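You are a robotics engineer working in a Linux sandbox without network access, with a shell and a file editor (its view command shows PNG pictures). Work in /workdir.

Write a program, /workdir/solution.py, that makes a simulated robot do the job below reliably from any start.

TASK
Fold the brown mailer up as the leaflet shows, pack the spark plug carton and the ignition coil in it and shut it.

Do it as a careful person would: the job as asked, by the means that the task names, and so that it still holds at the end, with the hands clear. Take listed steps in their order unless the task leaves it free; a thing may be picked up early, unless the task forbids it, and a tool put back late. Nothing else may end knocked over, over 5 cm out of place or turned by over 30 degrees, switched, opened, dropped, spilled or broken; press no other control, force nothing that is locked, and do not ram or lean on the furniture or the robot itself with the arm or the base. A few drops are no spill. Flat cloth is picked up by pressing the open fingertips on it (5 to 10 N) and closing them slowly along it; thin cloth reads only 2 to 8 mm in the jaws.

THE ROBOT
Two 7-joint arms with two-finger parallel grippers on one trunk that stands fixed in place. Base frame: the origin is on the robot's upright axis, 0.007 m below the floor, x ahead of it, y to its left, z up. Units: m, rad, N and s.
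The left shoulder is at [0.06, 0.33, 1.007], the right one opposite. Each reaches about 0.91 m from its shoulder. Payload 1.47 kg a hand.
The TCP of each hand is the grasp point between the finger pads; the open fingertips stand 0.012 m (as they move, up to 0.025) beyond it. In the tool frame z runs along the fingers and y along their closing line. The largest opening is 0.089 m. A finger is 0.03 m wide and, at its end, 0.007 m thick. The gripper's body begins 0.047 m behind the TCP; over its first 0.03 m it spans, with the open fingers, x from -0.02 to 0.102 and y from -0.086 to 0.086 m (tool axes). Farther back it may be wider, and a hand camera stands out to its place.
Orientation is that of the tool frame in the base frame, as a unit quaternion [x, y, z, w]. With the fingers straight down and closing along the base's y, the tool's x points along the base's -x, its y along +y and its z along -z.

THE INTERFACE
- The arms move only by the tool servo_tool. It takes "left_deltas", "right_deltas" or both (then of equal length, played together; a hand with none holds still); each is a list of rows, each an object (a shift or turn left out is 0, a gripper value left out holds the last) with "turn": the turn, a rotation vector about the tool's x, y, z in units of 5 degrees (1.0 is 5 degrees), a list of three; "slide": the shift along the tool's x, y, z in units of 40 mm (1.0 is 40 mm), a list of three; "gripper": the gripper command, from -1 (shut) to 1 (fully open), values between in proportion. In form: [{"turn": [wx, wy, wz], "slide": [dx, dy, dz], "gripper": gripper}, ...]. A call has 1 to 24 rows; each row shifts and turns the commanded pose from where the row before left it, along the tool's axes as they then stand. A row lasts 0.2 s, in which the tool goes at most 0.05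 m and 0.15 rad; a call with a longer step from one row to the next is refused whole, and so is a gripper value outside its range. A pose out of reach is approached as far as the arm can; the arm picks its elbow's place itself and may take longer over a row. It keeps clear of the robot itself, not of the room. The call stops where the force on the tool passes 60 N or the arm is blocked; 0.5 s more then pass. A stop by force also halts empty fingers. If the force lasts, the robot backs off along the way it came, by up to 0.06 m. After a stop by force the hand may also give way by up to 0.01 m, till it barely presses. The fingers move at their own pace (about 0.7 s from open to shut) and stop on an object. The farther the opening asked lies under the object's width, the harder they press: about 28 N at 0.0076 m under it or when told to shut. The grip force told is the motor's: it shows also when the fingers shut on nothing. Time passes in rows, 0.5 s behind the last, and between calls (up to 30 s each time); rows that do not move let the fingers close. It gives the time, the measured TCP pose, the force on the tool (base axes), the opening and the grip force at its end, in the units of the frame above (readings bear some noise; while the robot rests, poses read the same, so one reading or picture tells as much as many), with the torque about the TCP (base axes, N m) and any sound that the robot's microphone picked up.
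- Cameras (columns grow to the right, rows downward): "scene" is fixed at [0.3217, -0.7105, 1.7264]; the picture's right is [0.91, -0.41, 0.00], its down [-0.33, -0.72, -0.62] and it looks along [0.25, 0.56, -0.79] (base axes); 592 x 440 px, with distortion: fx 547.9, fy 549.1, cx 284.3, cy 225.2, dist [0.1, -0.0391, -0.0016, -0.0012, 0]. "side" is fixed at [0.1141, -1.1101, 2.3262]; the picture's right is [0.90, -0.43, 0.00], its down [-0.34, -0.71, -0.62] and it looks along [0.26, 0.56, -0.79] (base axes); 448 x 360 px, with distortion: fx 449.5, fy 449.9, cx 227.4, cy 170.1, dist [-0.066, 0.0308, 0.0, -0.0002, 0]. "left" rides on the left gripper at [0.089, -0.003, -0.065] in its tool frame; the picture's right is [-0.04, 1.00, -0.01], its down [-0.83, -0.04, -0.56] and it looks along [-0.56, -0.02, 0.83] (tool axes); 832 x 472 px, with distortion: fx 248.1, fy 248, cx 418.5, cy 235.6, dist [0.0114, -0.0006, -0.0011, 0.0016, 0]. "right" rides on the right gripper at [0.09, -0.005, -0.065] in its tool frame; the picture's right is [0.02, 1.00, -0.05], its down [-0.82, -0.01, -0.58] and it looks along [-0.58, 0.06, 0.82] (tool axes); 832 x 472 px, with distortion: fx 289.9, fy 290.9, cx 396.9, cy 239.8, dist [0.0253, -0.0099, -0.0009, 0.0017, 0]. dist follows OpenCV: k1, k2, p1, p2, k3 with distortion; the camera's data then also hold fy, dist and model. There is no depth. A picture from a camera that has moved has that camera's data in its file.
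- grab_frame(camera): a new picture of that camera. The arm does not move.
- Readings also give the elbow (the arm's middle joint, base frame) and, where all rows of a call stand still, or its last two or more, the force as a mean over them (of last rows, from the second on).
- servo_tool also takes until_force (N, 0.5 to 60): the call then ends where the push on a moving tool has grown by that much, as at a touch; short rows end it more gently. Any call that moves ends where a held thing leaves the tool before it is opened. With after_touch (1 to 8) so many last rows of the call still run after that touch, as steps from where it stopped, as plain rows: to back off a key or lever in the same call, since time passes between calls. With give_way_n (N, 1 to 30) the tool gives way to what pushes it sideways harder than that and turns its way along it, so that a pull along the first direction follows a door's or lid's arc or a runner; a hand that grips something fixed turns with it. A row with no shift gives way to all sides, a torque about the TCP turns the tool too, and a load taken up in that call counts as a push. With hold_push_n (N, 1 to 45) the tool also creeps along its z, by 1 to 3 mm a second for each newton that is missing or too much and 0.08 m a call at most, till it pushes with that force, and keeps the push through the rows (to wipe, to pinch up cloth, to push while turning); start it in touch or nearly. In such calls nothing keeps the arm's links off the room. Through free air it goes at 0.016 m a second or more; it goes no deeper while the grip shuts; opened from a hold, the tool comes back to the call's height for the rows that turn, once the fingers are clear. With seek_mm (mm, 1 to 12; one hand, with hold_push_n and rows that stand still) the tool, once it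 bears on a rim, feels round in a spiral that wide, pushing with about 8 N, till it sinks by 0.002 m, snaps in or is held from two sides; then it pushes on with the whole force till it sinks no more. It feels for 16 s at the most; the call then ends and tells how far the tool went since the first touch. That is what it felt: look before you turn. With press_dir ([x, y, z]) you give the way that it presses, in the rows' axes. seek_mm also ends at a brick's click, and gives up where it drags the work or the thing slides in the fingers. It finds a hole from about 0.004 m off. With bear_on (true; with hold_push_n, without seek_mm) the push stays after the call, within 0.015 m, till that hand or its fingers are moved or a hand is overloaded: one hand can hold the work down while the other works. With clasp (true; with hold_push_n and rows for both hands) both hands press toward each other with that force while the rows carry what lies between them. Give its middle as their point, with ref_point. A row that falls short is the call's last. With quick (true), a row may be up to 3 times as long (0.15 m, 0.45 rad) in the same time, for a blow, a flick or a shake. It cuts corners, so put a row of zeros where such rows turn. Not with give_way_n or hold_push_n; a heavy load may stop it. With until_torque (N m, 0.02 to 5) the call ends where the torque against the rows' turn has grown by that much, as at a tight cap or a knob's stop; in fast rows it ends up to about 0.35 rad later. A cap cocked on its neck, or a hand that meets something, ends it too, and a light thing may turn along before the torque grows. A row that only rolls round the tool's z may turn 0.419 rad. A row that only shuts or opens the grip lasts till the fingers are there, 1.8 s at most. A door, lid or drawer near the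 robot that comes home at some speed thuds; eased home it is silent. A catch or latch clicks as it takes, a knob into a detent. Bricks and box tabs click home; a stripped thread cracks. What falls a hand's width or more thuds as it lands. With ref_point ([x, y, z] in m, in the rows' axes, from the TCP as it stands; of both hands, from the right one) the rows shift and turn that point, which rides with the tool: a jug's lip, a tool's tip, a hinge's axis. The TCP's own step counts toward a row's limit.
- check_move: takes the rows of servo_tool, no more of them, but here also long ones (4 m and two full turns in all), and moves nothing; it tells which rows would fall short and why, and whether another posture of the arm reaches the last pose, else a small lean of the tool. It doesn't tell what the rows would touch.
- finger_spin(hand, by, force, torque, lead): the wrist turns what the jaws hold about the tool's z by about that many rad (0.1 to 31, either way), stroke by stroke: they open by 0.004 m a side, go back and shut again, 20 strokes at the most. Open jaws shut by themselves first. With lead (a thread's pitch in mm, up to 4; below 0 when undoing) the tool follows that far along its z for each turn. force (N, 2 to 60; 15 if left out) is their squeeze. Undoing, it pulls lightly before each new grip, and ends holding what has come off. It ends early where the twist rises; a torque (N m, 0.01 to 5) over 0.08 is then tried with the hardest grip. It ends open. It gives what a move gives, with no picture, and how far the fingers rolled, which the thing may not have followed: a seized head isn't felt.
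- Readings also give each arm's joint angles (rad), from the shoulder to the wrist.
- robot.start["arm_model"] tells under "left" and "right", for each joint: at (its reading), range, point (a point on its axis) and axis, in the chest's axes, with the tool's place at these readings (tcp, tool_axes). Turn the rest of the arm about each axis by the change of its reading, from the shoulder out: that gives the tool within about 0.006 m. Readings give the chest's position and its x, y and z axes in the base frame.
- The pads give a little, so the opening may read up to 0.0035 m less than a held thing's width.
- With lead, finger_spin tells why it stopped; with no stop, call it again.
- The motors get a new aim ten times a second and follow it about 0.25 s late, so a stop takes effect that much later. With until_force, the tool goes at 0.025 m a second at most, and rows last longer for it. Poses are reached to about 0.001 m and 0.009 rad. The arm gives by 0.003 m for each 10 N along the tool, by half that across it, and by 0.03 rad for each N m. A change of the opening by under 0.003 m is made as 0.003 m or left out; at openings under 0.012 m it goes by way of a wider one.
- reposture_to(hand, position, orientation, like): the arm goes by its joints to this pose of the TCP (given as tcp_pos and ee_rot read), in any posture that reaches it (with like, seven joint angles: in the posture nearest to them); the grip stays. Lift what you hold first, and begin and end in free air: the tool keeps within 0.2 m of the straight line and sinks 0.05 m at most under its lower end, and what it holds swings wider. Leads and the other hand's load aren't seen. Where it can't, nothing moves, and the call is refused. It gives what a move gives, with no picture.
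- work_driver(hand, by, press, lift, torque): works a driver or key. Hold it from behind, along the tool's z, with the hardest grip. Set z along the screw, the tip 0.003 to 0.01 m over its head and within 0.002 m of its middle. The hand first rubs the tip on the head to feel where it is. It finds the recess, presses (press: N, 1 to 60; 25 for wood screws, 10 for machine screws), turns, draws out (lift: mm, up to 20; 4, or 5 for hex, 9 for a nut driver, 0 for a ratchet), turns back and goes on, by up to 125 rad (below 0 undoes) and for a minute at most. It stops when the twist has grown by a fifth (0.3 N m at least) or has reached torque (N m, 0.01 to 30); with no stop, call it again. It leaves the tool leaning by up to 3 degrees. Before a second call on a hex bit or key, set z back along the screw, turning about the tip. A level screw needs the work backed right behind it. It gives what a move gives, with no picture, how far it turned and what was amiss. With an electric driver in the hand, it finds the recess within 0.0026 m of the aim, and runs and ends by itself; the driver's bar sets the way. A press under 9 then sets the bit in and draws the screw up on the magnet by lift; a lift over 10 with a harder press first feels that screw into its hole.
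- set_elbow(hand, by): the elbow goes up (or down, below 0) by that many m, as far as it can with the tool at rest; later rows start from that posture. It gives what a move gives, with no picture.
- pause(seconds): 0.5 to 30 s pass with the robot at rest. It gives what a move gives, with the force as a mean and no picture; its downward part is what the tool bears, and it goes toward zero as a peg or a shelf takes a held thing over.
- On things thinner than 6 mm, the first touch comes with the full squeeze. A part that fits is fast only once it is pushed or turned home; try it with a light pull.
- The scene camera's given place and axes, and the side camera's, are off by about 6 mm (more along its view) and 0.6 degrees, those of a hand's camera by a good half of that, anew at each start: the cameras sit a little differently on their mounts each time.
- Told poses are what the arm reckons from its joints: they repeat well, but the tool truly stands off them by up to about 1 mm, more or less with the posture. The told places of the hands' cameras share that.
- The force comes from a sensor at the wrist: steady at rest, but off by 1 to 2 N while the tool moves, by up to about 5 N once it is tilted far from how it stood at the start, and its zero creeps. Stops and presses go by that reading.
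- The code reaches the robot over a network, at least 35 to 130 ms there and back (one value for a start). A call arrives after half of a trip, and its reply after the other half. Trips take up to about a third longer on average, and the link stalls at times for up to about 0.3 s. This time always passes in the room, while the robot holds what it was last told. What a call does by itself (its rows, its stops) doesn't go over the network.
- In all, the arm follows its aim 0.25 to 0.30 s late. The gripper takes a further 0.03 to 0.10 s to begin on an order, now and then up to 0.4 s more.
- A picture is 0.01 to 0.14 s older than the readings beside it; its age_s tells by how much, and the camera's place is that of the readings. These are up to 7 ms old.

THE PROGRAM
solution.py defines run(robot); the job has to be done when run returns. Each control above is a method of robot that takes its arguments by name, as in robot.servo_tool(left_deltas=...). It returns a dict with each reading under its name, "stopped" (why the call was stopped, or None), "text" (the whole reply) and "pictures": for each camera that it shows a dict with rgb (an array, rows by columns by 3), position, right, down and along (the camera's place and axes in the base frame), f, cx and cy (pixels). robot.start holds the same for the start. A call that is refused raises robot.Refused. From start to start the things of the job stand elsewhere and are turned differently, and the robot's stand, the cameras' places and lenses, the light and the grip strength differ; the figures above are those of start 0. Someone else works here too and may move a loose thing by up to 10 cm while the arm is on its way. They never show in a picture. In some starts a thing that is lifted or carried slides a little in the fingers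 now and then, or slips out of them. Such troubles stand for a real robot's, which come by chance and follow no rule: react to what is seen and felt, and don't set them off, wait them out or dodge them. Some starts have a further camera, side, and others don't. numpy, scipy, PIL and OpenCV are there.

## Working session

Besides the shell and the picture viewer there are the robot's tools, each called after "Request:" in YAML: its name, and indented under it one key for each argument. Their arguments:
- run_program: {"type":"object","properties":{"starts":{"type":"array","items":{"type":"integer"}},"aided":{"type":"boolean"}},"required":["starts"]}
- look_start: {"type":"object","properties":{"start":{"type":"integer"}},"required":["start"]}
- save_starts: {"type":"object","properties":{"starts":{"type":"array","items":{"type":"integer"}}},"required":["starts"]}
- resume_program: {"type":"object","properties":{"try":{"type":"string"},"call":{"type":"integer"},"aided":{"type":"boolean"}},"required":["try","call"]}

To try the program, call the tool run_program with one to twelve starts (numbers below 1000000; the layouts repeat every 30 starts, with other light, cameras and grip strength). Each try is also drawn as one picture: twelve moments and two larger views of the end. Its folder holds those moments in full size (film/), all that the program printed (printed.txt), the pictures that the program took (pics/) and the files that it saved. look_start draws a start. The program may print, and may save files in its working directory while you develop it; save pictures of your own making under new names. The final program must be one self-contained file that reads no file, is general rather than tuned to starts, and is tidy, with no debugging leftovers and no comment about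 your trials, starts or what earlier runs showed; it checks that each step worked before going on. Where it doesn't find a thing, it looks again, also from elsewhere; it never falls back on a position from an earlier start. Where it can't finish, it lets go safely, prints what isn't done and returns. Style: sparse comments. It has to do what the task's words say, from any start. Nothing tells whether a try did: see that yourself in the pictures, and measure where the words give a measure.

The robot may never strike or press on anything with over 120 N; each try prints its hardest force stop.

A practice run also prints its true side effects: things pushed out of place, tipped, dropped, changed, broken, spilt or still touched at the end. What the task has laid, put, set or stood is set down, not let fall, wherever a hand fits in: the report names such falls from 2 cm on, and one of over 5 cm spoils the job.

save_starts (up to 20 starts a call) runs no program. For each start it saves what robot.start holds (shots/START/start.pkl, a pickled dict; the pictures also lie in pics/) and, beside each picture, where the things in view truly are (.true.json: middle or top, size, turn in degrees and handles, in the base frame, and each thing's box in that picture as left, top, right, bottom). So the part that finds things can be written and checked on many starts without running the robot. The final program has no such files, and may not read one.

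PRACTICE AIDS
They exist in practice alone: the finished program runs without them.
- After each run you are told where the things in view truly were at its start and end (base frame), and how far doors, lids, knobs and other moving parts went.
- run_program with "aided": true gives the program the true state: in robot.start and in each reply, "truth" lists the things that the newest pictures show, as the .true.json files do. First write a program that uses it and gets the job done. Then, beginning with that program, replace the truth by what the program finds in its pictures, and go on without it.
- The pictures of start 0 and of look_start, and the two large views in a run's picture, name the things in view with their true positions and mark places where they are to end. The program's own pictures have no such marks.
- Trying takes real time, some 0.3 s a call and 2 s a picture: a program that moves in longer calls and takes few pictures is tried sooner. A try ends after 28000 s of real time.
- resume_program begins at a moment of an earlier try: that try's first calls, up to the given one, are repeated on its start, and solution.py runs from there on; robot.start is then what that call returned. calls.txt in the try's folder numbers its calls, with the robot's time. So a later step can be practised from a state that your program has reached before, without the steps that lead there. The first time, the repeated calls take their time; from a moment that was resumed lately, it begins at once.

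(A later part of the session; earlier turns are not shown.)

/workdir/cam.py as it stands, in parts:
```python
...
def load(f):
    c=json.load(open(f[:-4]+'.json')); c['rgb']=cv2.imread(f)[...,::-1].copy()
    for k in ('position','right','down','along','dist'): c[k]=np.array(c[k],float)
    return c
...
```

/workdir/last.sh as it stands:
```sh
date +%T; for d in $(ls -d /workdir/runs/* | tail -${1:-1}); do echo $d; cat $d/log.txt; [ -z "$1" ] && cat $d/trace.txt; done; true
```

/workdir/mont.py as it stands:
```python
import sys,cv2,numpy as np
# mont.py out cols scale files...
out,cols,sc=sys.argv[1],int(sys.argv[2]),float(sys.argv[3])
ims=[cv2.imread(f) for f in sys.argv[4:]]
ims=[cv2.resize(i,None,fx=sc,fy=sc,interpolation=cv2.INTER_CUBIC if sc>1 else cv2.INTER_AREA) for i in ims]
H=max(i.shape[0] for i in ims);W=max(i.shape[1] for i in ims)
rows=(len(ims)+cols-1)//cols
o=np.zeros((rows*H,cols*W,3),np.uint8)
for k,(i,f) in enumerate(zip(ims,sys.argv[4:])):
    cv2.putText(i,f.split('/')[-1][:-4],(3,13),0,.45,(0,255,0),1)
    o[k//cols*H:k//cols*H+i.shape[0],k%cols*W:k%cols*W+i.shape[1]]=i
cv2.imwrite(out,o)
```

Request:
run_program:
  starts: [7,0,13,1]
  aided: true

```text
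start 7: the program crashed; ended at 21 s after 13 calls; force stops 0; side effects: none; picture: runs/040_start7/film.png
truly, at the start (base frame, m): brown mailer middle [0.593, -0.028, 0.739], turned -100.0 degrees; spark plug carton middle [0.674, -0.309, 0.752], turned 40.0 degrees; brown mailer inside top [0.597, -0.029, 0.741], turned -100.0 degrees; ignition coil middle [0.748, 0.234, 0.75], turned 121.0 degrees; brown mailer left front ear middle [0.531, 0.095, 0.739], turned to -0.0 degrees (shut 90.0, open 0.0); brown mailer right front ear middle [0.494, -0.124, 0.739], turned to -0.0 degrees (shut 90.0, open 0.0); brown mailer front wall middle [0.511, -0.014, 0.739], turned to -0.0 degrees (shut 90.0, open 0.0); brown mailer right inner wall middle [0.564, -0.202, 0.739], turned to 0.0 degrees (shut 90.0, open 0.0); brown mailer right wall top middle [0.569, -0.173, 0.739], turned to 0.0 degrees (shut 90.0, open 0.0); brown mailer right outer wall middle [0.574, -0.144, 0.739], turned to -0.0 degrees (shut 90.0, open 0.0); brown mailer left outer wall middle [0.613, 0.087, 0.739], turned to -0.0 degrees (shut 90.0, open 0.0); brown mailer left wall top middle [0.618, 0.117, 0.739], turned to 0.0 degrees (shut 90.0, open 0.0); brown mailer left inner wall middle [0.623, 0.146, 0.739], turned to 0.0 degrees (shut 90.0, open 0.0); brown mailer right back ear middle [0.656, -0.152, 0.739], turned to 0.0 degrees (shut 90.0, open 0.0)
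truly, at the end (base frame, m): brown mailer middle [0.593, -0.028, 0.739], turned -100.0 degrees; spark plug carton middle [0.674, -0.309, 0.752], turned 40.0 degrees; brown mailer inside top [0.597, -0.029, 0.741], turned -100.0 degrees; ignition coil middle [0.748, 0.234, 0.75], turned 121.0 degrees; brown mailer right inner wall middle [0.564, -0.202, 0.739], turned to 0.0 degrees (shut 90.0, open 0.0); brown mailer right wall top middle [0.569, -0.173, 0.739], turned to 0.0 degrees (shut 90.0, open 0.0); brown mailer right front ear middle [0.494, -0.124, 0.739], turned to -0.0 degrees (shut 90.0, open 0.0); brown mailer right outer wall middle [0.574, -0.144, 0.739], turned to -0.0 degrees (shut 90.0, open 0.0); brown mailer left front ear middle [0.531, 0.095, 0.739], turned to -0.0 degrees (shut 90.0, open 0.0); brown mailer left inner wall middle [0.623, 0.146, 0.739], turned to 0.0 degrees (shut 90.0, open 0.0); brown mailer left wall top middle [0.618, 0.117, 0.739], turned to 0.0 degrees (shut 90.0, open 0.0); brown mailer left outer wall middle [0.613, 0.087, 0.739], turned to -0.0 degrees (shut 90.0, open 0.0); brown mailer right back ear middle [0.656, -0.152, 0.739], turned to 0.0 degrees (shut 90.0, open 0.0); brown mailer front wall middle [0.511, -0.014, 0.739], turned to -0.0 degrees (shut 90.0, open 0.0); brown mailer left back ear middle [0.693, 0.068, 0.739], turned to 0.0 degrees (shut 90.0, open 0.0); brown mailer back wall middle [0.676, -0.042, 0.739], turned to -0.0 degrees (shut 90.0, open 0.0)
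truly, parts that move: brown mailer left front ear turns from 90 (shut) to 0 (open) degrees: -0 at the start, -0 to -0 on the way, -0 at the end; brown mailer right front ear turns from 90 (shut) to 0 (open) degrees: -0 at the start, -0 to -0 on the way, -0 at the end; brown mailer front wall turns from 90 (shut) to 0 (open) degrees: -0 at the start, -0 to -0 on the way, -0 at the end; brown mailer right inner wall turns from 90 (shut) to 0 (open) degrees: 0 at the start, 0 to 0 on the way, 0 at the end; brown mailer right wall top turns from 90 (shut) to 0 (open) degrees: 0 at the start, 0 to 0 on the way, 0 at the end; brown mailer right outer wall turns from 90 (shut) to 0 (open) degrees: -0 at the start, -0 to -0 on the way, -0 at the end; brown mailer left outer wall turns from 90 (shut) to 0 (open) degrees: -0 at the start, -0 to -0 on the way, -0 at the end; brown mailer left wall top turns from 90 (shut) to 0 (open) degrees: 0 at the start, 0 to 0 on the way, 0 at the end
Traceback (most recent call last):
  File "solution.py", line 1286, in run
    try: stage(0)
         ~~~~~^^^
  File "solution.py", line 596, in survey
    views = self.tour(30 * attempt)
  File "solution.py", line 589, in tour
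    self.hands.move({s: [np.r_[x, shift - s * y, 990, s * (az - 90), 0, 0, 0]] for s in NAME}, settle=1)
    ~~~~~~~~~~~~~~~^^^^^^^^^^^^^^^^^^^^^^^^^^^^^^^^^^^^^^^^^^^^^^^^^^^^^^^^^^^^^^^^^^^^^^^^^^^^^^^^^^^^^
  File "solution.py", line 157, in move
    raise Trouble(f'a move was stopped: {stopped}')
<run_path>.Trouble: a move was stopped: stopped in row 11 (left hand): the arm was blocked (forearm on something outside); the commanded pose is now the measured one

During handling of the above exception, another exception occurred:

Traceback (most recent call last):
  File "solution.py", line 1288, in run
    log('FAILED', traceback.format_exc()[-600:] if not isinstance(e, Trouble) else e); truth(job, 'failed', ('scene', 'left', 'right')); return
                                                                                       ~~~~~^^^^^^^^^^^^^^^^^^^^^^^^^^^^^^^^^^^^^^^^^^^
  File "solution.py", line 1245, in truth
    log('  ', tag, r.n, 'off', job.box.local(np.array(m['centre']) * 1000) - [0, 0, 1.2], wrap(m['yaw'] - job.box.yaw), m.get('tilt') or '', ' '.join('%s=%.0f' % kv for kv in sorted(A.items())))
                               ^^^^^^^
AttributeError: 'Job' object has no attribute 'box'

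start 0: the program crashed; ended at 2 s after 4 calls; force stops 0; side effects: none; picture: runs/040_start0/film.png
truly, at the start (base frame, m): brown mailer middle [0.604, -0.085, 0.748], turned -70.0 degrees; spark plug carton middle [0.578, 0.23, 0.761], turned 85.0 degrees; brown mailer inside top [0.608, -0.084, 0.749], turned -70.0 degrees; ignition coil middle [0.575, -0.403, 0.757], turned -80.0 degrees; brown mailer left inner wall middle [0.543, 0.08, 0.748], turned to 0.0 degrees (shut 90.0, open 0.0); brown mailer left wall top middle [0.553, 0.053, 0.748], turned to 0.0 degrees (shut 90.0, open 0.0); brown mailer left front ear middle [0.488, -0.009, 0.748], turned to -0.0 degrees (shut 90.0, open 0.0); brown mailer left outer wall middle [0.563, 0.024, 0.748], turned to -0.0 degrees (shut 90.0, open 0.0); brown mailer left back ear middle [0.642, 0.047, 0.748], turned to 0.0 degrees (shut 90.0, open 0.0); brown mailer front wall middle [0.526, -0.114, 0.748], turned to 0.0 degrees (shut 90.0, open 0.0); brown mailer left lid wing middle [0.726, 0.066, 0.748], turned to 0.0 degrees (shut 90.0, open 0.0); brown mailer back wall middle [0.682, -0.056, 0.748], turned to -0.0 degrees (shut 90.0, open 0.0)
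truly, at the end (base frame, m): brown mailer middle [0.604, -0.085, 0.748], turned -70.0 degrees; spark plug carton middle [0.578, 0.23, 0.761], turned 85.0 degrees; brown mailer inside top [0.608, -0.084, 0.749], turned -70.0 degrees; ignition coil middle [0.575, -0.403, 0.757], turned -80.0 degrees; brown mailer left inner wall middle [0.543, 0.08, 0.748], turned to 0.0 degrees (shut 90.0, open 0.0); brown mailer left wall top middle [0.553, 0.053, 0.748], turned to 0.0 degrees (shut 90.0, open 0.0); brown mailer left front ear middle [0.488, -0.009, 0.748], turned to -0.0 degrees (shut 90.0, open 0.0); brown mailer left outer wall middle [0.563, 0.024, 0.748], turned to -0.0 degrees (shut 90.0, open 0.0); brown mailer left back ear middle [0.642, 0.047, 0.748], turned to 0.0 degrees (shut 90.0, open 0.0); brown mailer front wall middle [0.526, -0.114, 0.748], turned to 0.0 degrees (shut 90.0, open 0.0); brown mailer left lid wing middle [0.726, 0.066, 0.748], turned to 0.0 degrees (shut 90.0, open 0.0)
truly, parts that move: brown mailer left inner wall turns from 90 (shut) to 0 (open) degrees: 0 at the start, 0 to 0 on the way, 0 at the end; brown mailer left wall top turns from 90 (shut) to 0 (open) degrees: 0 at the start, 0 to 0 on the way, 0 at the end; brown mailer left front ear turns from 90 (shut) to 0 (open) degrees: -0 at the start, -0 to -0 on the way, -0 at the end; brown mailer left outer wall turns from 90 (shut) to 0 (open) degrees: -0 at the start, -0 to -0 on the way, -0 at the end; brown mailer left back ear turns from 90 (shut) to 0 (open) degrees: 0 at the start, 0 to 0 on the way, 0 at the end; brown mailer front wall turns from 90 (shut) to 0 (open) degrees: 0 at the start, 0 to 0 on the way, 0 at the end; brown mailer left lid wing turns from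 90 (shut) to 0 (open) degrees: 0 at the start, 0 to 0 on the way, 0 at the end; brown mailer back wall turns from 90 (shut) to 0 (open) degrees: -0 at the start, -0 to -0 on the way, -0 at the end
Traceback (most recent call last):
  File "solution.py", line 1286, in run
    try: stage(0)
         ~~~~~^^^
  File "solution.py", line 595, in survey
    hands.move({s: [np.r_[min(hands.pose[s][0], 400), hands.pose[s][1:]], np.r_[400, -s * 200, 1000, hands.pose[s][3:]]] for s in NAME})
    ~~~~~~~~~~^^^^^^^^^^^^^^^^^^^^^^^^^^^^^^^^^^^^^^^^^^^^^^^^^^^^^^^^^^^^^^^^^^^^^^^^^^^^^^^^^^^^^^^^^^^^^^^^^^^^^^^^^^^^^^^^^^^^^^^^^^
  File "solution.py", line 157, in move
    raise Trouble(f'a move was stopped: {stopped}')
<run_path>.Trouble: a move was stopped: stopped in row 3 (left hand): the arm was blocked (forearm on something outside); the commanded pose is now the measured one

During handling of the above exception, another exception occurred:

Traceback (most recent call last):
  File "solution.py", line 1288, in run
    log('FAILED', traceback.format_exc()[-600:] if not isinstance(e, Trouble) else e); truth(job, 'failed', ('scene', 'left', 'right')); return
                                                                                       ~~~~~^^^^^^^^^^^^^^^^^^^^^^^^^^^^^^^^^^^^^^^^^^^
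  File "solution.py", line 1245, in truth
    log('  ', tag, r.n, 'off', job.box.local(np.array(m['centre']) * 1000) - [0, 0, 1.2], wrap(m['yaw'] - job.box.yaw), m.get('tilt') or '', ' '.join('%s=%.0f' % kv for kv in sorted(A.items())))
                               ^^^^^^^
AttributeError: 'Job' object has no attribute 'box'

start 13: the program crashed; ended at 20 s after 13 calls; force stops 0; side effects: none; picture: runs/040_start13/film.png
truly, at the start (base frame, m): brown mailer middle [0.621, -0.115, 0.736], turned 20.0 degrees; spark plug carton middle [0.566, 0.208, 0.747], turned 23.0 degrees; brown mailer inside top [0.619, -0.111, 0.737], turned 20.0 degrees; ignition coil middle [0.642, -0.445, 0.747], turned 112.0 degrees; brown mailer tuck flap middle [0.536, 0.114, 0.736], turned to -0.0 degrees (shut 90.0, open 0.0); brown mailer left lid wing middle [0.469, 0.008, 0.736], turned to 0.0 degrees (shut 90.0, open 0.0); brown mailer lid middle [0.563, 0.041, 0.736], turned to -0.0 degrees (shut 90.0, open 0.0); brown mailer left back ear middle [0.488, -0.076, 0.736], turned to 0.0 degrees (shut 90.0, open 0.0); brown mailer back wall middle [0.592, -0.036, 0.736], turned to -0.0 degrees (shut 90.0, open 0.0); brown mailer right lid wing middle [0.656, 0.077, 0.736], turned to 0.0 degrees (shut 90.0, open 0.0); brown mailer left inner wall middle [0.455, -0.176, 0.736], turned to -0.0 degrees (shut 90.0, open 0.0); brown mailer left front ear middle [0.545, -0.23, 0.736], turned to -0.0 degrees (shut 90.0, open 0.0); brown mailer left wall top middle [0.483, -0.166, 0.736], turned to -0.0 degrees (shut 90.0, open 0.0); brown mailer left outer wall middle [0.511, -0.155, 0.736], turned to -0.0 degrees (shut 90.0, open 0.0); brown mailer right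 back ear middle [0.696, 0.001, 0.736], turned to 0.0 degrees (shut 90.0, open 0.0); brown mailer front wall middle [0.649, -0.193, 0.736], turned to 0.0 degrees (shut 90.0, open 0.0)
truly, at the end (base frame, m): brown mailer middle [0.621, -0.115, 0.736], turned 20.0 degrees; spark plug carton middle [0.566, 0.208, 0.747], turned 23.0 degrees; brown mailer inside top [0.619, -0.111, 0.737], turned 20.0 degrees; ignition coil middle [0.642, -0.445, 0.747], turned 112.0 degrees; brown mailer left outer wall middle [0.511, -0.155, 0.736], turned to -0.0 degrees (shut 90.0, open 0.0); brown mailer tuck flap middle [0.536, 0.114, 0.736], turned to -0.0 degrees (shut 90.0, open 0.0); brown mailer left front ear middle [0.545, -0.23, 0.736], turned to -0.0 degrees (shut 90.0, open 0.0); brown mailer left wall top middle [0.483, -0.166, 0.736], turned to -0.0 degrees (shut 90.0, open 0.0); brown mailer front wall middle [0.649, -0.193, 0.736], turned to 0.0 degrees (shut 90.0, open 0.0); brown mailer left inner wall middle [0.455, -0.176, 0.736], turned to -0.0 degrees (shut 90.0, open 0.0); brown mailer left back ear middle [0.488, -0.076, 0.736], turned to 0.0 degrees (shut 90.0, open 0.0); brown mailer lid middle [0.563, 0.041, 0.736], turned to -0.0 degrees (shut 90.0, open 0.0); brown mailer back wall middle [0.592, -0.036, 0.736], turned to -0.0 degrees (shut 90.0, open 0.0); brown mailer right lid wing middle [0.656, 0.077, 0.736], turned to 0.0 degrees (shut 90.0, open 0.0); brown mailer left lid wing middle [0.469, 0.008, 0.736], turned to 0.0 degrees (shut 90.0, open 0.0); brown mailer right outer wall middle [0.73, -0.074, 0.736], turned to -0.0 degrees (shut 90.0, open 0.0)
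truly, parts that move: brown mailer tuck flap turns from 90 (shut) to 0 (open) degrees: -0 at the start, -0 to -0 on the way, -0 at the end; brown mailer left lid wing turns from 90 (shut) to 0 (open) degrees: 0 at the start, 0 to 0 on the way, 0 at the end; brown mailer lid turns from 90 (shut) to 0 (open) degrees: -0 at the start, -0 to -0 on the way, -0 at the end; brown mailer left back ear turns from 90 (shut) to 0 (open) degrees: 0 at the start, 0 to 0 on the way, 0 at the end; brown mailer back wall turns from 90 (shut) to 0 (open) degrees: -0 at the start, -0 to -0 on the way, -0 at the end; brown mailer right lid wing turns from 90 (shut) to 0 (open) degrees: 0 at the start, 0 to 0 on the way, 0 at the end; brown mailer left inner wall turns from 90 (shut) to 0 (open) degrees: -0 at the start, -0 to -0 on the way, -0 at the end; brown mailer left front ear turns from 90 (shut) to 0 (open) degrees: -0 at the start, -0 to -0 on the way, -0 at the end
Traceback (most recent call last):
  File "solution.py", line 1286, in run
    try: stage(0)
         ~~~~~^^^
  File "solution.py", line 596, in survey
    views = self.tour(30 * attempt)
  File "solution.py", line 589, in tour
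    self.hands.move({s: [np.r_[x, shift - s * y, 990, s * (az - 90), 0, 0, 0]] for s in NAME}, settle=1)
    ~~~~~~~~~~~~~~~^^^^^^^^^^^^^^^^^^^^^^^^^^^^^^^^^^^^^^^^^^^^^^^^^^^^^^^^^^^^^^^^^^^^^^^^^^^^^^^^^^^^^
  File "solution.py", line 157, in move
    raise Trouble(f'a move was stopped: {stopped}')
<run_path>.Trouble: a move was stopped: stopped in row 3 (left hand): the arm was blocked (forearm on something outside); the commanded pose is now the measured one

During handling of the above exception, another exception occurred:

Traceback (most recent call last):
  File "solution.py", line 1288, in run
    log('FAILED', traceback.format_exc()[-600:] if not isinstance(e, Trouble) else e); truth(job, 'failed', ('scene', 'left', 'right')); return
                                                                                       ~~~~~^^^^^^^^^^^^^^^^^^^^^^^^^^^^^^^^^^^^^^^^^^^
  File "solution.py", line 1245, in truth
    log('  ', tag, r.n, 'off', job.box.local(np.array(m['centre']) * 1000) - [0, 0, 1.2], wrap(m['yaw'] - job.box.yaw), m.get('tilt') or '', ' '.join('%s=%.0f' % kv for kv in sorted(A.items())))
                               ^^^^^^^
AttributeError: 'Job' object has no attribute 'box'

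start 1: the program crashed; ended at 23 s after 13 calls; force stops 0; side effects: none; picture: runs/040_start1/film.png
truly, at the start (base frame, m): brown mailer middle [0.454, 0.03, 0.741], turned -32.0 degrees; spark plug carton middle [0.59, -0.321, 0.753], turned 149.0 degrees; brown mailer inside top [0.457, 0.033, 0.742], turned -32.0 degrees; ignition coil middle [0.445, 0.311, 0.751], turned -36.0 degrees; brown mailer left lid wing middle [0.46, 0.224, 0.741], turned to 0.0 degrees (shut 90.0, open 0.0); brown mailer left back ear middle [0.404, 0.159, 0.741], turned to 0.0 degrees (shut 90.0, open 0.0); brown mailer left wall top middle [0.33, 0.109, 0.741], turned to -0.0 degrees (shut 90.0, open 0.0); brown mailer left inner wall middle [0.305, 0.124, 0.741], turned to -0.0 degrees (shut 90.0, open 0.0); brown mailer left outer wall middle [0.356, 0.092, 0.741], turned to -0.0 degrees (shut 90.0, open 0.0); brown mailer lid middle [0.543, 0.17, 0.741], turned to -0.0 degrees (shut 90.0, open 0.0); brown mailer back wall middle [0.499, 0.1, 0.741], turned to -0.0 degrees (shut 90.0, open 0.0); brown mailer tuck flap middle [0.585, 0.236, 0.741], turned to -0.0 degrees (shut 90.0, open 0.0); brown mailer left front ear middle [0.316, 0.02, 0.741], turned to -0.0 degrees (shut 90.0, open 0.0); brown mailer right lid wing middle [0.628, 0.118, 0.741], turned to 0.0 degrees (shut 90.0, open 0.0); brown mailer right back ear middle [0.592, 0.039, 0.741], turned to 0.0 degrees (shut 90.0, open 0.0); brown mailer front wall middle [0.41, -0.04, 0.741], turned to 0.0 degrees (shut 90.0, open 0.0)
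truly, at the end (base frame, m): brown mailer middle [0.454, 0.03, 0.741], turned -32.0 degrees; spark plug carton middle [0.59, -0.321, 0.753], turned 149.0 degrees; brown mailer inside top [0.457, 0.033, 0.742], turned -32.0 degrees; ignition coil middle [0.445, 0.311, 0.751], turned -36.0 degrees; brown mailer lid middle [0.543, 0.17, 0.741], turned to -0.0 degrees (shut 90.0, open 0.0); brown mailer left lid wing middle [0.46, 0.224, 0.741], turned to 0.0 degrees (shut 90.0, open 0.0); brown mailer right front ear middle [0.504, -0.099, 0.741], turned to -0.0 degrees (shut 90.0, open 0.0); brown mailer back wall middle [0.499, 0.1, 0.741], turned to -0.0 degrees (shut 90.0, open 0.0); brown mailer tuck flap middle [0.585, 0.236, 0.741], turned to -0.0 degrees (shut 90.0, open 0.0); brown mailer left back ear middle [0.404, 0.159, 0.741], turned to 0.0 degrees (shut 90.0, open 0.0); brown mailer right lid wing middle [0.628, 0.118, 0.741], turned to 0.0 degrees (shut 90.0, open 0.0); brown mailer right inner wall middle [0.604, -0.065, 0.741], turned to 0.0 degrees (shut 90.0, open 0.0); brown mailer right wall top middle [0.579, -0.049, 0.741], turned to 0.0 degrees (shut 90.0, open 0.0); brown mailer right outer wall middle [0.553, -0.033, 0.741], turned to -0.0 degrees (shut 90.0, open 0.0); brown mailer right back ear middle [0.592, 0.039, 0.741], turned to 0.0 degrees (shut 90.0, open 0.0); brown mailer front wall middle [0.41, -0.04, 0.741], turned to 0.0 degrees (shut 90.0, open 0.0)
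truly, parts that move: brown mailer left lid wing turns from 90 (shut) to 0 (open) degrees: 0 at the start, 0 to 0 on the way, 0 at the end; brown mailer left back ear turns from 90 (shut) to 0 (open) degrees: 0 at the start, 0 to 0 on the way, 0 at the end; brown mailer left wall top turns from 90 (shut) to 0 (open) degrees: -0 at the start, -0 to -0 on the way, -0 at the end; brown mailer left inner wall turns from 90 (shut) to 0 (open) degrees: -0 at the start, -0 to -0 on the way, -0 at the end; brown mailer left outer wall turns from 90 (shut) to 0 (open) degrees: -0 at the start, -0 to -0 on the way, -0 at the end; brown mailer lid turns from 90 (shut) to 0 (open) degrees: -0 at the start, -0 to -0 on the way, -0 at the end; brown mailer back wall turns from 90 (shut) to 0 (open) degrees: -0 at the start, -0 to -0 on the way, -0 at the end; brown mailer tuck flap turns from 90 (shut) to 0 (open) degrees: -0 at the start, -0 to -0 on the way, -0 at the end
Traceback (most recent call last):
  File "solution.py", line 1286, in run
    try: stage(0)
         ~~~~~^^^
  File "solution.py", line 596, in survey
    views = self.tour(30 * attempt)
  File "solution.py", line 589, in tour
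    self.hands.move({s: [np.r_[x, shift - s * y, 990, s * (az - 90), 0, 0, 0]] for s in NAME}, settle=1)
    ~~~~~~~~~~~~~~~^^^^^^^^^^^^^^^^^^^^^^^^^^^^^^^^^^^^^^^^^^^^^^^^^^^^^^^^^^^^^^^^^^^^^^^^^^^^^^^^^^^^^
  File "solution.py", line 157, in move
    raise Trouble(f'a move was stopped: {stopped}')
<run_path>.Trouble: a move was stopped: stopped in row 11 (left hand): the arm was blocked (forearm on something outside); the commanded pose is now the measured one

During handling of the above exception, another exception occurred:

Traceback (most recent call last):
  File "solution.py", line 1288, in run
    log('FAILED', traceback.format_exc()[-600:] if not isinstance(e, Trouble) else e); truth(job, 'failed', ('scene', 'left', 'right')); return
                                                                                       ~~~~~^^^^^^^^^^^^^^^^^^^^^^^^^^^^^^^^^^^^^^^^^^^
  File "solution.py", line 1245, in truth
    log('  ', tag, r.n, 'off', job.box.local(np.array(m['centre']) * 1000) - [0, 0, 1.2], wrap(m['yaw'] - job.box.yaw), m.get('tilt') or '', ' '.join('%s=%.0f' % kv for kv in sorted(A.items())))
                               ^^^^^^^
AttributeError: 'Job' object has no attribute 'box'
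```

```bash
cd /workdir && sh last.sh 4 | cut -c1-200
```

```text
08:51:51
/workdir/runs/040_start0
STAGE 0 find the mailer call 0 t 0.0
  ! 1.9 ['the left forearm leant on something, up to 24 N', 'stopped in row 3 (left hand): the arm was blocked (forearm on something outside); the commanded pose is now the measured one']
FAILED a move was stopped: stopped in row 3 (left hand): the arm was blocked (forearm on something outside); the commanded pose is now the measured one
/workdir/runs/040_start1
STAGE 0 find the mailer call 0 t 0.0
  ! 23.0 ['the left forearm leant on something, up to 77 N', 'hardest press of base, trunk or arm so far: 75 N', 'stopped in row 11 (left hand): the arm was blocked (forearm on something outside); the
FAILED a move was stopped: stopped in row 11 (left hand): the arm was blocked (forearm on something outside); the commanded pose is now the measured one
/workdir/runs/040_start13
STAGE 0 find the mailer call 0 t 0.0
  ! 19.3 ['the left forearm leant on something, up to 64 N', 'hardest press of base, trunk or arm so far: 61 N', 'stopped in row 3 (left hand): the arm was blocked (forearm on something outside); the 
FAILED a move was stopped: stopped in row 3 (left hand): the arm was blocked (forearm on something outside); the commanded pose is now the measured one
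/workdir/runs/040_start7
STAGE 0 find the mailer call 0 t 0.0
  ! 20.8 ['the left forearm leant on something, up to 18 N', 'stopped in row 11 (left hand): the arm was blocked (forearm on something outside); the commanded pose is now the measured one']
FAILED a move was stopped: stopped in row 11 (left hand): the arm was blocked (forearm on something outside); the commanded pose is now the measured one
```

```bash
cd /workdir && for s in 0 1 13 7; do echo $s; cat runs/040_start$s/trace.txt; done; python3 -c "
import pickle
d=pickle.load(open('shots/0/start.pkl','rb'))
import json; print(json.dumps(d['arm_model']['left']))
"; python3 mont.py /tmp/m.png 2 1 $(ls runs/040_start0/film/* | tail -1) $(ls runs/040_start7/film/* | tail -1) $(ls runs/040_start1/film/* | tail -1) $(ls runs/040_start13/film/* | tail -1); ls runs/040_start0/film
```

```text
0
1 1.9 r tip 311.6 -639.6 1025.6 | err -88.4 -439.6 25.6 0 0 0 | F 0.0 0.0 0.2 | w 88.8 | q -0.7 -0.3 -0.2 2.1 -0.1 1.3 2.3 | el -0.32 STOP
1 1.9 l tip 406.9 157.5 1029.6 | err 6.9 -42.5 29.6 0 -0 -0 | F 0.0 0.0 0.0 | w 88.8 | q 0.8 -0.3 -0.3 2.1 -0.1 1.3 -2.6 | el 0.37 STOP
1
1 2.8 r tip 399.7 -199.3 999.7 | err -0.3 0.7 -0.3 -0 0 0 | F 0.6 -0.2 0.0 | w 88.7 | q -0.8 -0.7 0.9 2.3 0.5 1.4 3.0 | el -0.19 
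1 2.8 l tip 400.0 200.1 1000.7 | err -0.0 0.1 0.7 0 0 -0 | F 0.3 0.2 0.0 | w 88.7 | q 0.5 -0.4 -0.1 2.3 -0.0 1.2 -2.7 | el 0.36 
2 8.3 r tip 409.2 -195.2 995.8 | err -0.6 -0.1 0.7 -0 0 0 | F 0.1 -0.3 0.0 | w 47.1 | q -0.9 -0.8 1.0 2.2 0.6 1.5 2.9 | el -0.15 
2 8.3 l tip 409.4 195.5 995.4 | err -0.4 0.4 0.3 0 0 -0 | F -0.1 -0.3 0.2 | w 46.7 | q 0.0 -0.4 0.3 2.2 0.1 1.3 0.2 | el 0.32 
3 14.3 r tip 418.9 -190.3 990.0 | err -0.7 -0.1 -0.2 -0 0 0 | F 0.2 -0.1 0.1 | w 8.7 | q -1.0 -0.8 1.0 2.2 0.7 1.5 2.9 | el -0.15 
3 14.3 l tip 419.4 190.7 991.1 | err -0.2 0.5 0.8 0 0 -0 | F -0.2 0.0 -0.1 | w 1.1 | q -0.6 -0.5 0.8 2.2 0.4 1.3 3.1 | el 0.24 
4 15.3 r tip 419.5 -189.3 990.6 | err -0.5 0.7 0.6 -0 0 0 | F 0.1 -0.2 0.1 | w 0.0 | q -1.0 -0.8 1.0 2.2 0.7 1.5 2.9 | el -0.15 
4 15.3 l tip 419.7 191.1 990.0 | err -0.3 1.1 0.0 0 0 -0 | F -0.3 0.1 0.0 | w 0.0 | q -0.8 -0.6 1.0 2.2 0.5 1.4 3.1 | el 0.19 
7 19.2 r tip 559.4 -160.2 989.9 | err -0.6 -0.2 -0.1 0 -0 0 | F 0.2 -0.1 0.0 | w 0.0 | q -1.8 -0.4 1.9 1.7 0.4 1.3 1.6 | el -0.21 
7 19.2 l tip 560.3 161.0 990.1 | err 0.3 1.0 0.1 0 0 -0 | F -0.2 0.1 0.1 | w 0.0 | q -0.7 0.4 1.3 1.7 -0.4 1.4 2.2 | el 0.38 
10 23.0 r tip 516.8 -188.4 990.0 | err 16.8 11.6 0.0 -26 -0 -0 | F 0.3 0.0 -0.2 | w 0.0 | q -1.6 0.0 1.9 1.9 0.0 1.2 0.7 | el -0.32 STOP
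10 23.0 l tip 516.1 181.7 995.4 | err 16.1 -18.3 5.4 25 -1 -1 | F 0.2 0.1 -0.2 | w 0.0 | q -1.1 0.5 1.7 1.9 -0.5 1.4 1.2 | el 0.43 STOP
13
1 1.6 r tip 399.7 -199.8 999.5 | err -0.3 0.2 -0.5 0 0 0 | F -0.1 -0.6 0.1 | w 88.8 | q 1.7 -0.9 -1.0 2.2 -0.7 1.5 -2.1 | el -0.53 
1 1.6 l tip 400.6 200.2 999.8 | err 0.6 0.2 -0.2 -0 -0 0 | F 0.0 0.8 0.3 | w 88.8 | q 0.4 -0.4 -0.0 2.3 -0.0 1.2 -2.8 | el 0.35 
2 7.5 r tip 410.2 -195.0 994.7 | err 0.2 0.0 -0.3 -0 0 -0 | F 0.0 -0.1 -0.1 | w 43.2 | q 1.0 -0.4 -0.6 2.2 -0.2 1.3 0.6 | el -0.41 
2 7.5 l tip 410.3 194.4 995.1 | err 0.3 -0.6 0.1 0 0 0 | F 0.0 0.2 0.1 | w 43.5 | q -0.1 -0.4 0.4 2.2 0.1 1.3 0.2 | el 0.30 
3 12.9 r tip 419.9 -189.2 989.0 | err -0.1 0.8 -1.0 -0 0 -0 | F 0.1 0.0 -0.2 | w 0.0 | q -0.8 -0.6 1.0 2.2 0.5 1.4 3.1 | el -0.19 
3 12.9 l tip 420.9 188.5 990.8 | err 0.9 -1.5 0.8 0 -0 -0 | F 0.1 0.2 -0.1 | w 0.0 | q -0.8 -0.6 1.0 2.2 0.5 1.4 3.1 | el 0.19 
4 13.6 r tip 420.2 -189.4 989.5 | err 0.2 0.6 -0.5 -0 0 -0 | F -0.2 -0.2 0.0 | w 0.0 | q -0.8 -0.6 1.0 2.2 0.5 1.4 3.1 | el -0.19 
4 13.6 l tip 420.8 189.0 990.7 | err 0.8 -1.0 0.7 0 -0 -0 | F 0.0 0.3 0.3 | w 0.0 | q -0.8 -0.6 1.0 2.2 0.5 1.4 3.1 | el 0.19 
7 17.2 r tip 560.6 -159.7 989.6 | err 0.6 0.3 -0.4 0 -0 -0 | F -0.1 -0.2 -0.1 | w 0.0 | q -0.7 0.4 1.3 1.7 -0.4 1.3 2.2 | el -0.38 
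7 17.2 l tip 560.9 159.6 990.0 | err 0.9 -0.4 0.0 0 0 0 | F 0.0 0.7 -0.3 | w 0.0 | q -0.7 0.4 1.3 1.7 -0.4 1.4 2.2 | el 0.38 
10 19.3 r tip 554.2 -162.8 990.5 | err 54.2 37.2 0.5 -81 -0 -0 | F -0.1 -0.1 -0.3 | w 0.0 | q -0.8 0.4 1.3 1.7 -0.4 1.3 2.0 | el -0.39 STOP
10 19.3 l tip 552.3 152.7 992.9 | err 52.3 -47.3 2.9 80 -0 0 | F 0.5 0.8 -0.4 | w 0.0 | q -0.7 0.4 1.3 1.7 -0.4 1.3 2.0 | el 0.37 STOP
7
1 1.4 r tip 399.7 -200.7 999.8 | err -0.3 -0.7 -0.2 -0 0 -0 | F 0.0 -0.3 0.1 | w 88.7 | q 1.5 -0.7 -0.9 2.3 -0.6 1.4 -2.3 | el -0.50 
1 1.4 l tip 399.2 200.3 1000.2 | err -0.8 0.3 0.2 -0 0 0 | F -0.3 0.4 0.3 | w 88.7 | q 0.8 -0.4 -0.3 2.3 -0.1 1.2 -2.7 | el 0.39 
2 7.4 r tip 409.9 -195.2 995.9 | err 0.1 -0.1 0.8 -0 0 0 | F 0.1 0.0 -0.1 | w 46.7 | q 0.9 -0.4 -0.5 2.2 -0.2 1.3 0.5 | el -0.40 
2 7.4 l tip 409.6 194.9 995.7 | err -0.2 -0.2 0.6 0 0 0 | F -0.1 0.1 -0.2 | w 44.4 | q 0.3 -0.3 0.1 2.2 0.0 1.3 0.3 | el 0.34 
3 12.8 r tip 419.1 -189.6 990.2 | err -0.5 0.6 -0.0 -0 0 0 | F -0.1 0.0 0.0 | w 3.2 | q -0.6 -0.5 0.8 2.2 0.4 1.3 3.1 | el -0.23 
3 12.8 l tip 419.3 190.3 990.3 | err -0.3 0.1 0.1 0 0 -0 | F -0.6 0.0 0.0 | w 1.2 | q -0.6 -0.5 0.8 2.2 0.4 1.3 3.1 | el 0.24 
4 14.3 r tip 420.2 -190.0 989.9 | err 0.2 0.0 -0.1 -0 0 -0 | F 0.1 0.1 0.1 | w 0.0 | q -0.8 -0.6 1.0 2.2 0.5 1.4 3.1 | el -0.19 
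4 14.3 l tip 419.5 190.0 990.4 | err -0.5 -0.0 0.4 -0 0 -0 | F -0.4 0.3 0.5 | w 0.0 | q -0.8 -0.6 1.0 2.2 0.5 1.4 3.1 | el 0.19 
7 18.0 r tip 560.1 -160.5 989.5 | err 0.1 -0.5 -0.5 -0 0 -0 | F 0.1 -0.1 0.1 | w 0.0 | q -0.7 0.4 1.3 1.7 -0.4 1.4 2.2 | el -0.38 
7 18.0 l tip 559.7 159.8 989.5 | err -0.3 -0.2 -0.5 0 0 -0 | F -0.3 0.1 0.1 | w 0.0 | q -0.7 0.4 1.3 1.7 -0.4 1.4 2.2 | el 0.38 
10 20.8 r tip 519.4 -187.4 990.1 | err 19.4 12.6 0.1 -29 -0 -0 | F 0.2 -0.8 -0.4 | w 0.0 | q -1.1 0.5 1.7 1.9 -0.6 1.4 1.2 | el -0.44 STOP
10 20.8 l tip 519.6 185.6 991.8 | err 19.6 -14.4 1.8 29 -0 -0 | F -0.3 0.3 0.0 | w 0.0 | q -1.1 0.6 1.7 1.9 -0.6 1.4 1.2 | el 0.44 STOP
{"at": [0.87947, -0.24766, -0.39951, 2.06228, -0.09844, 1.31022, -2.62532], "range": [[-3.05433, 3.05433], [-2.02458, 2.05949], [-3.05433, 3.05433], [-0.05236, 3.15905], [-3.05433, 3.05433], [-1.65806, 3.10669], [-3.05433, 3.05433]], "point": [[0.06, 0.33, 0.0], [0.06, 0.33, 0.0], [0.0142, 0.3853, 0.2841], [0.0598, 0.3622, 0.2959], [0.3686, 0.1956, 0.2819], [0.3686, 0.1956, 0.2819], [0.4346, 0.1581, 0.1848]], "axis": [[0.0, 0.0, -1.0], [0.7704, 0.6376, 0.0], [0.1563, -0.1888, -0.9695], [0.4693, 0.8779, -0.0953], [-0.84, 0.4771, 0.2584], [0.4938, 0.8696, -0.0004], [0.001, -0.0001, 1.0]], "slides": [false, false, false, false, false, false, false], "tcp": [0.4345, 0.1581, 0.035], "tool_axes": [[-1.0, 0.0002, 0.001], [0.0002, 1.0, 0.0001], [-0.001, 0.0001, -1.0]]}
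00_0s.png
01_0s.png
02_0s.png
03_2s.png
04_2s.png
05_2s.png
06_2s.png
07_2s.png
08_2s.png
09_2s.png
10_2s.png
11_2s.png
```

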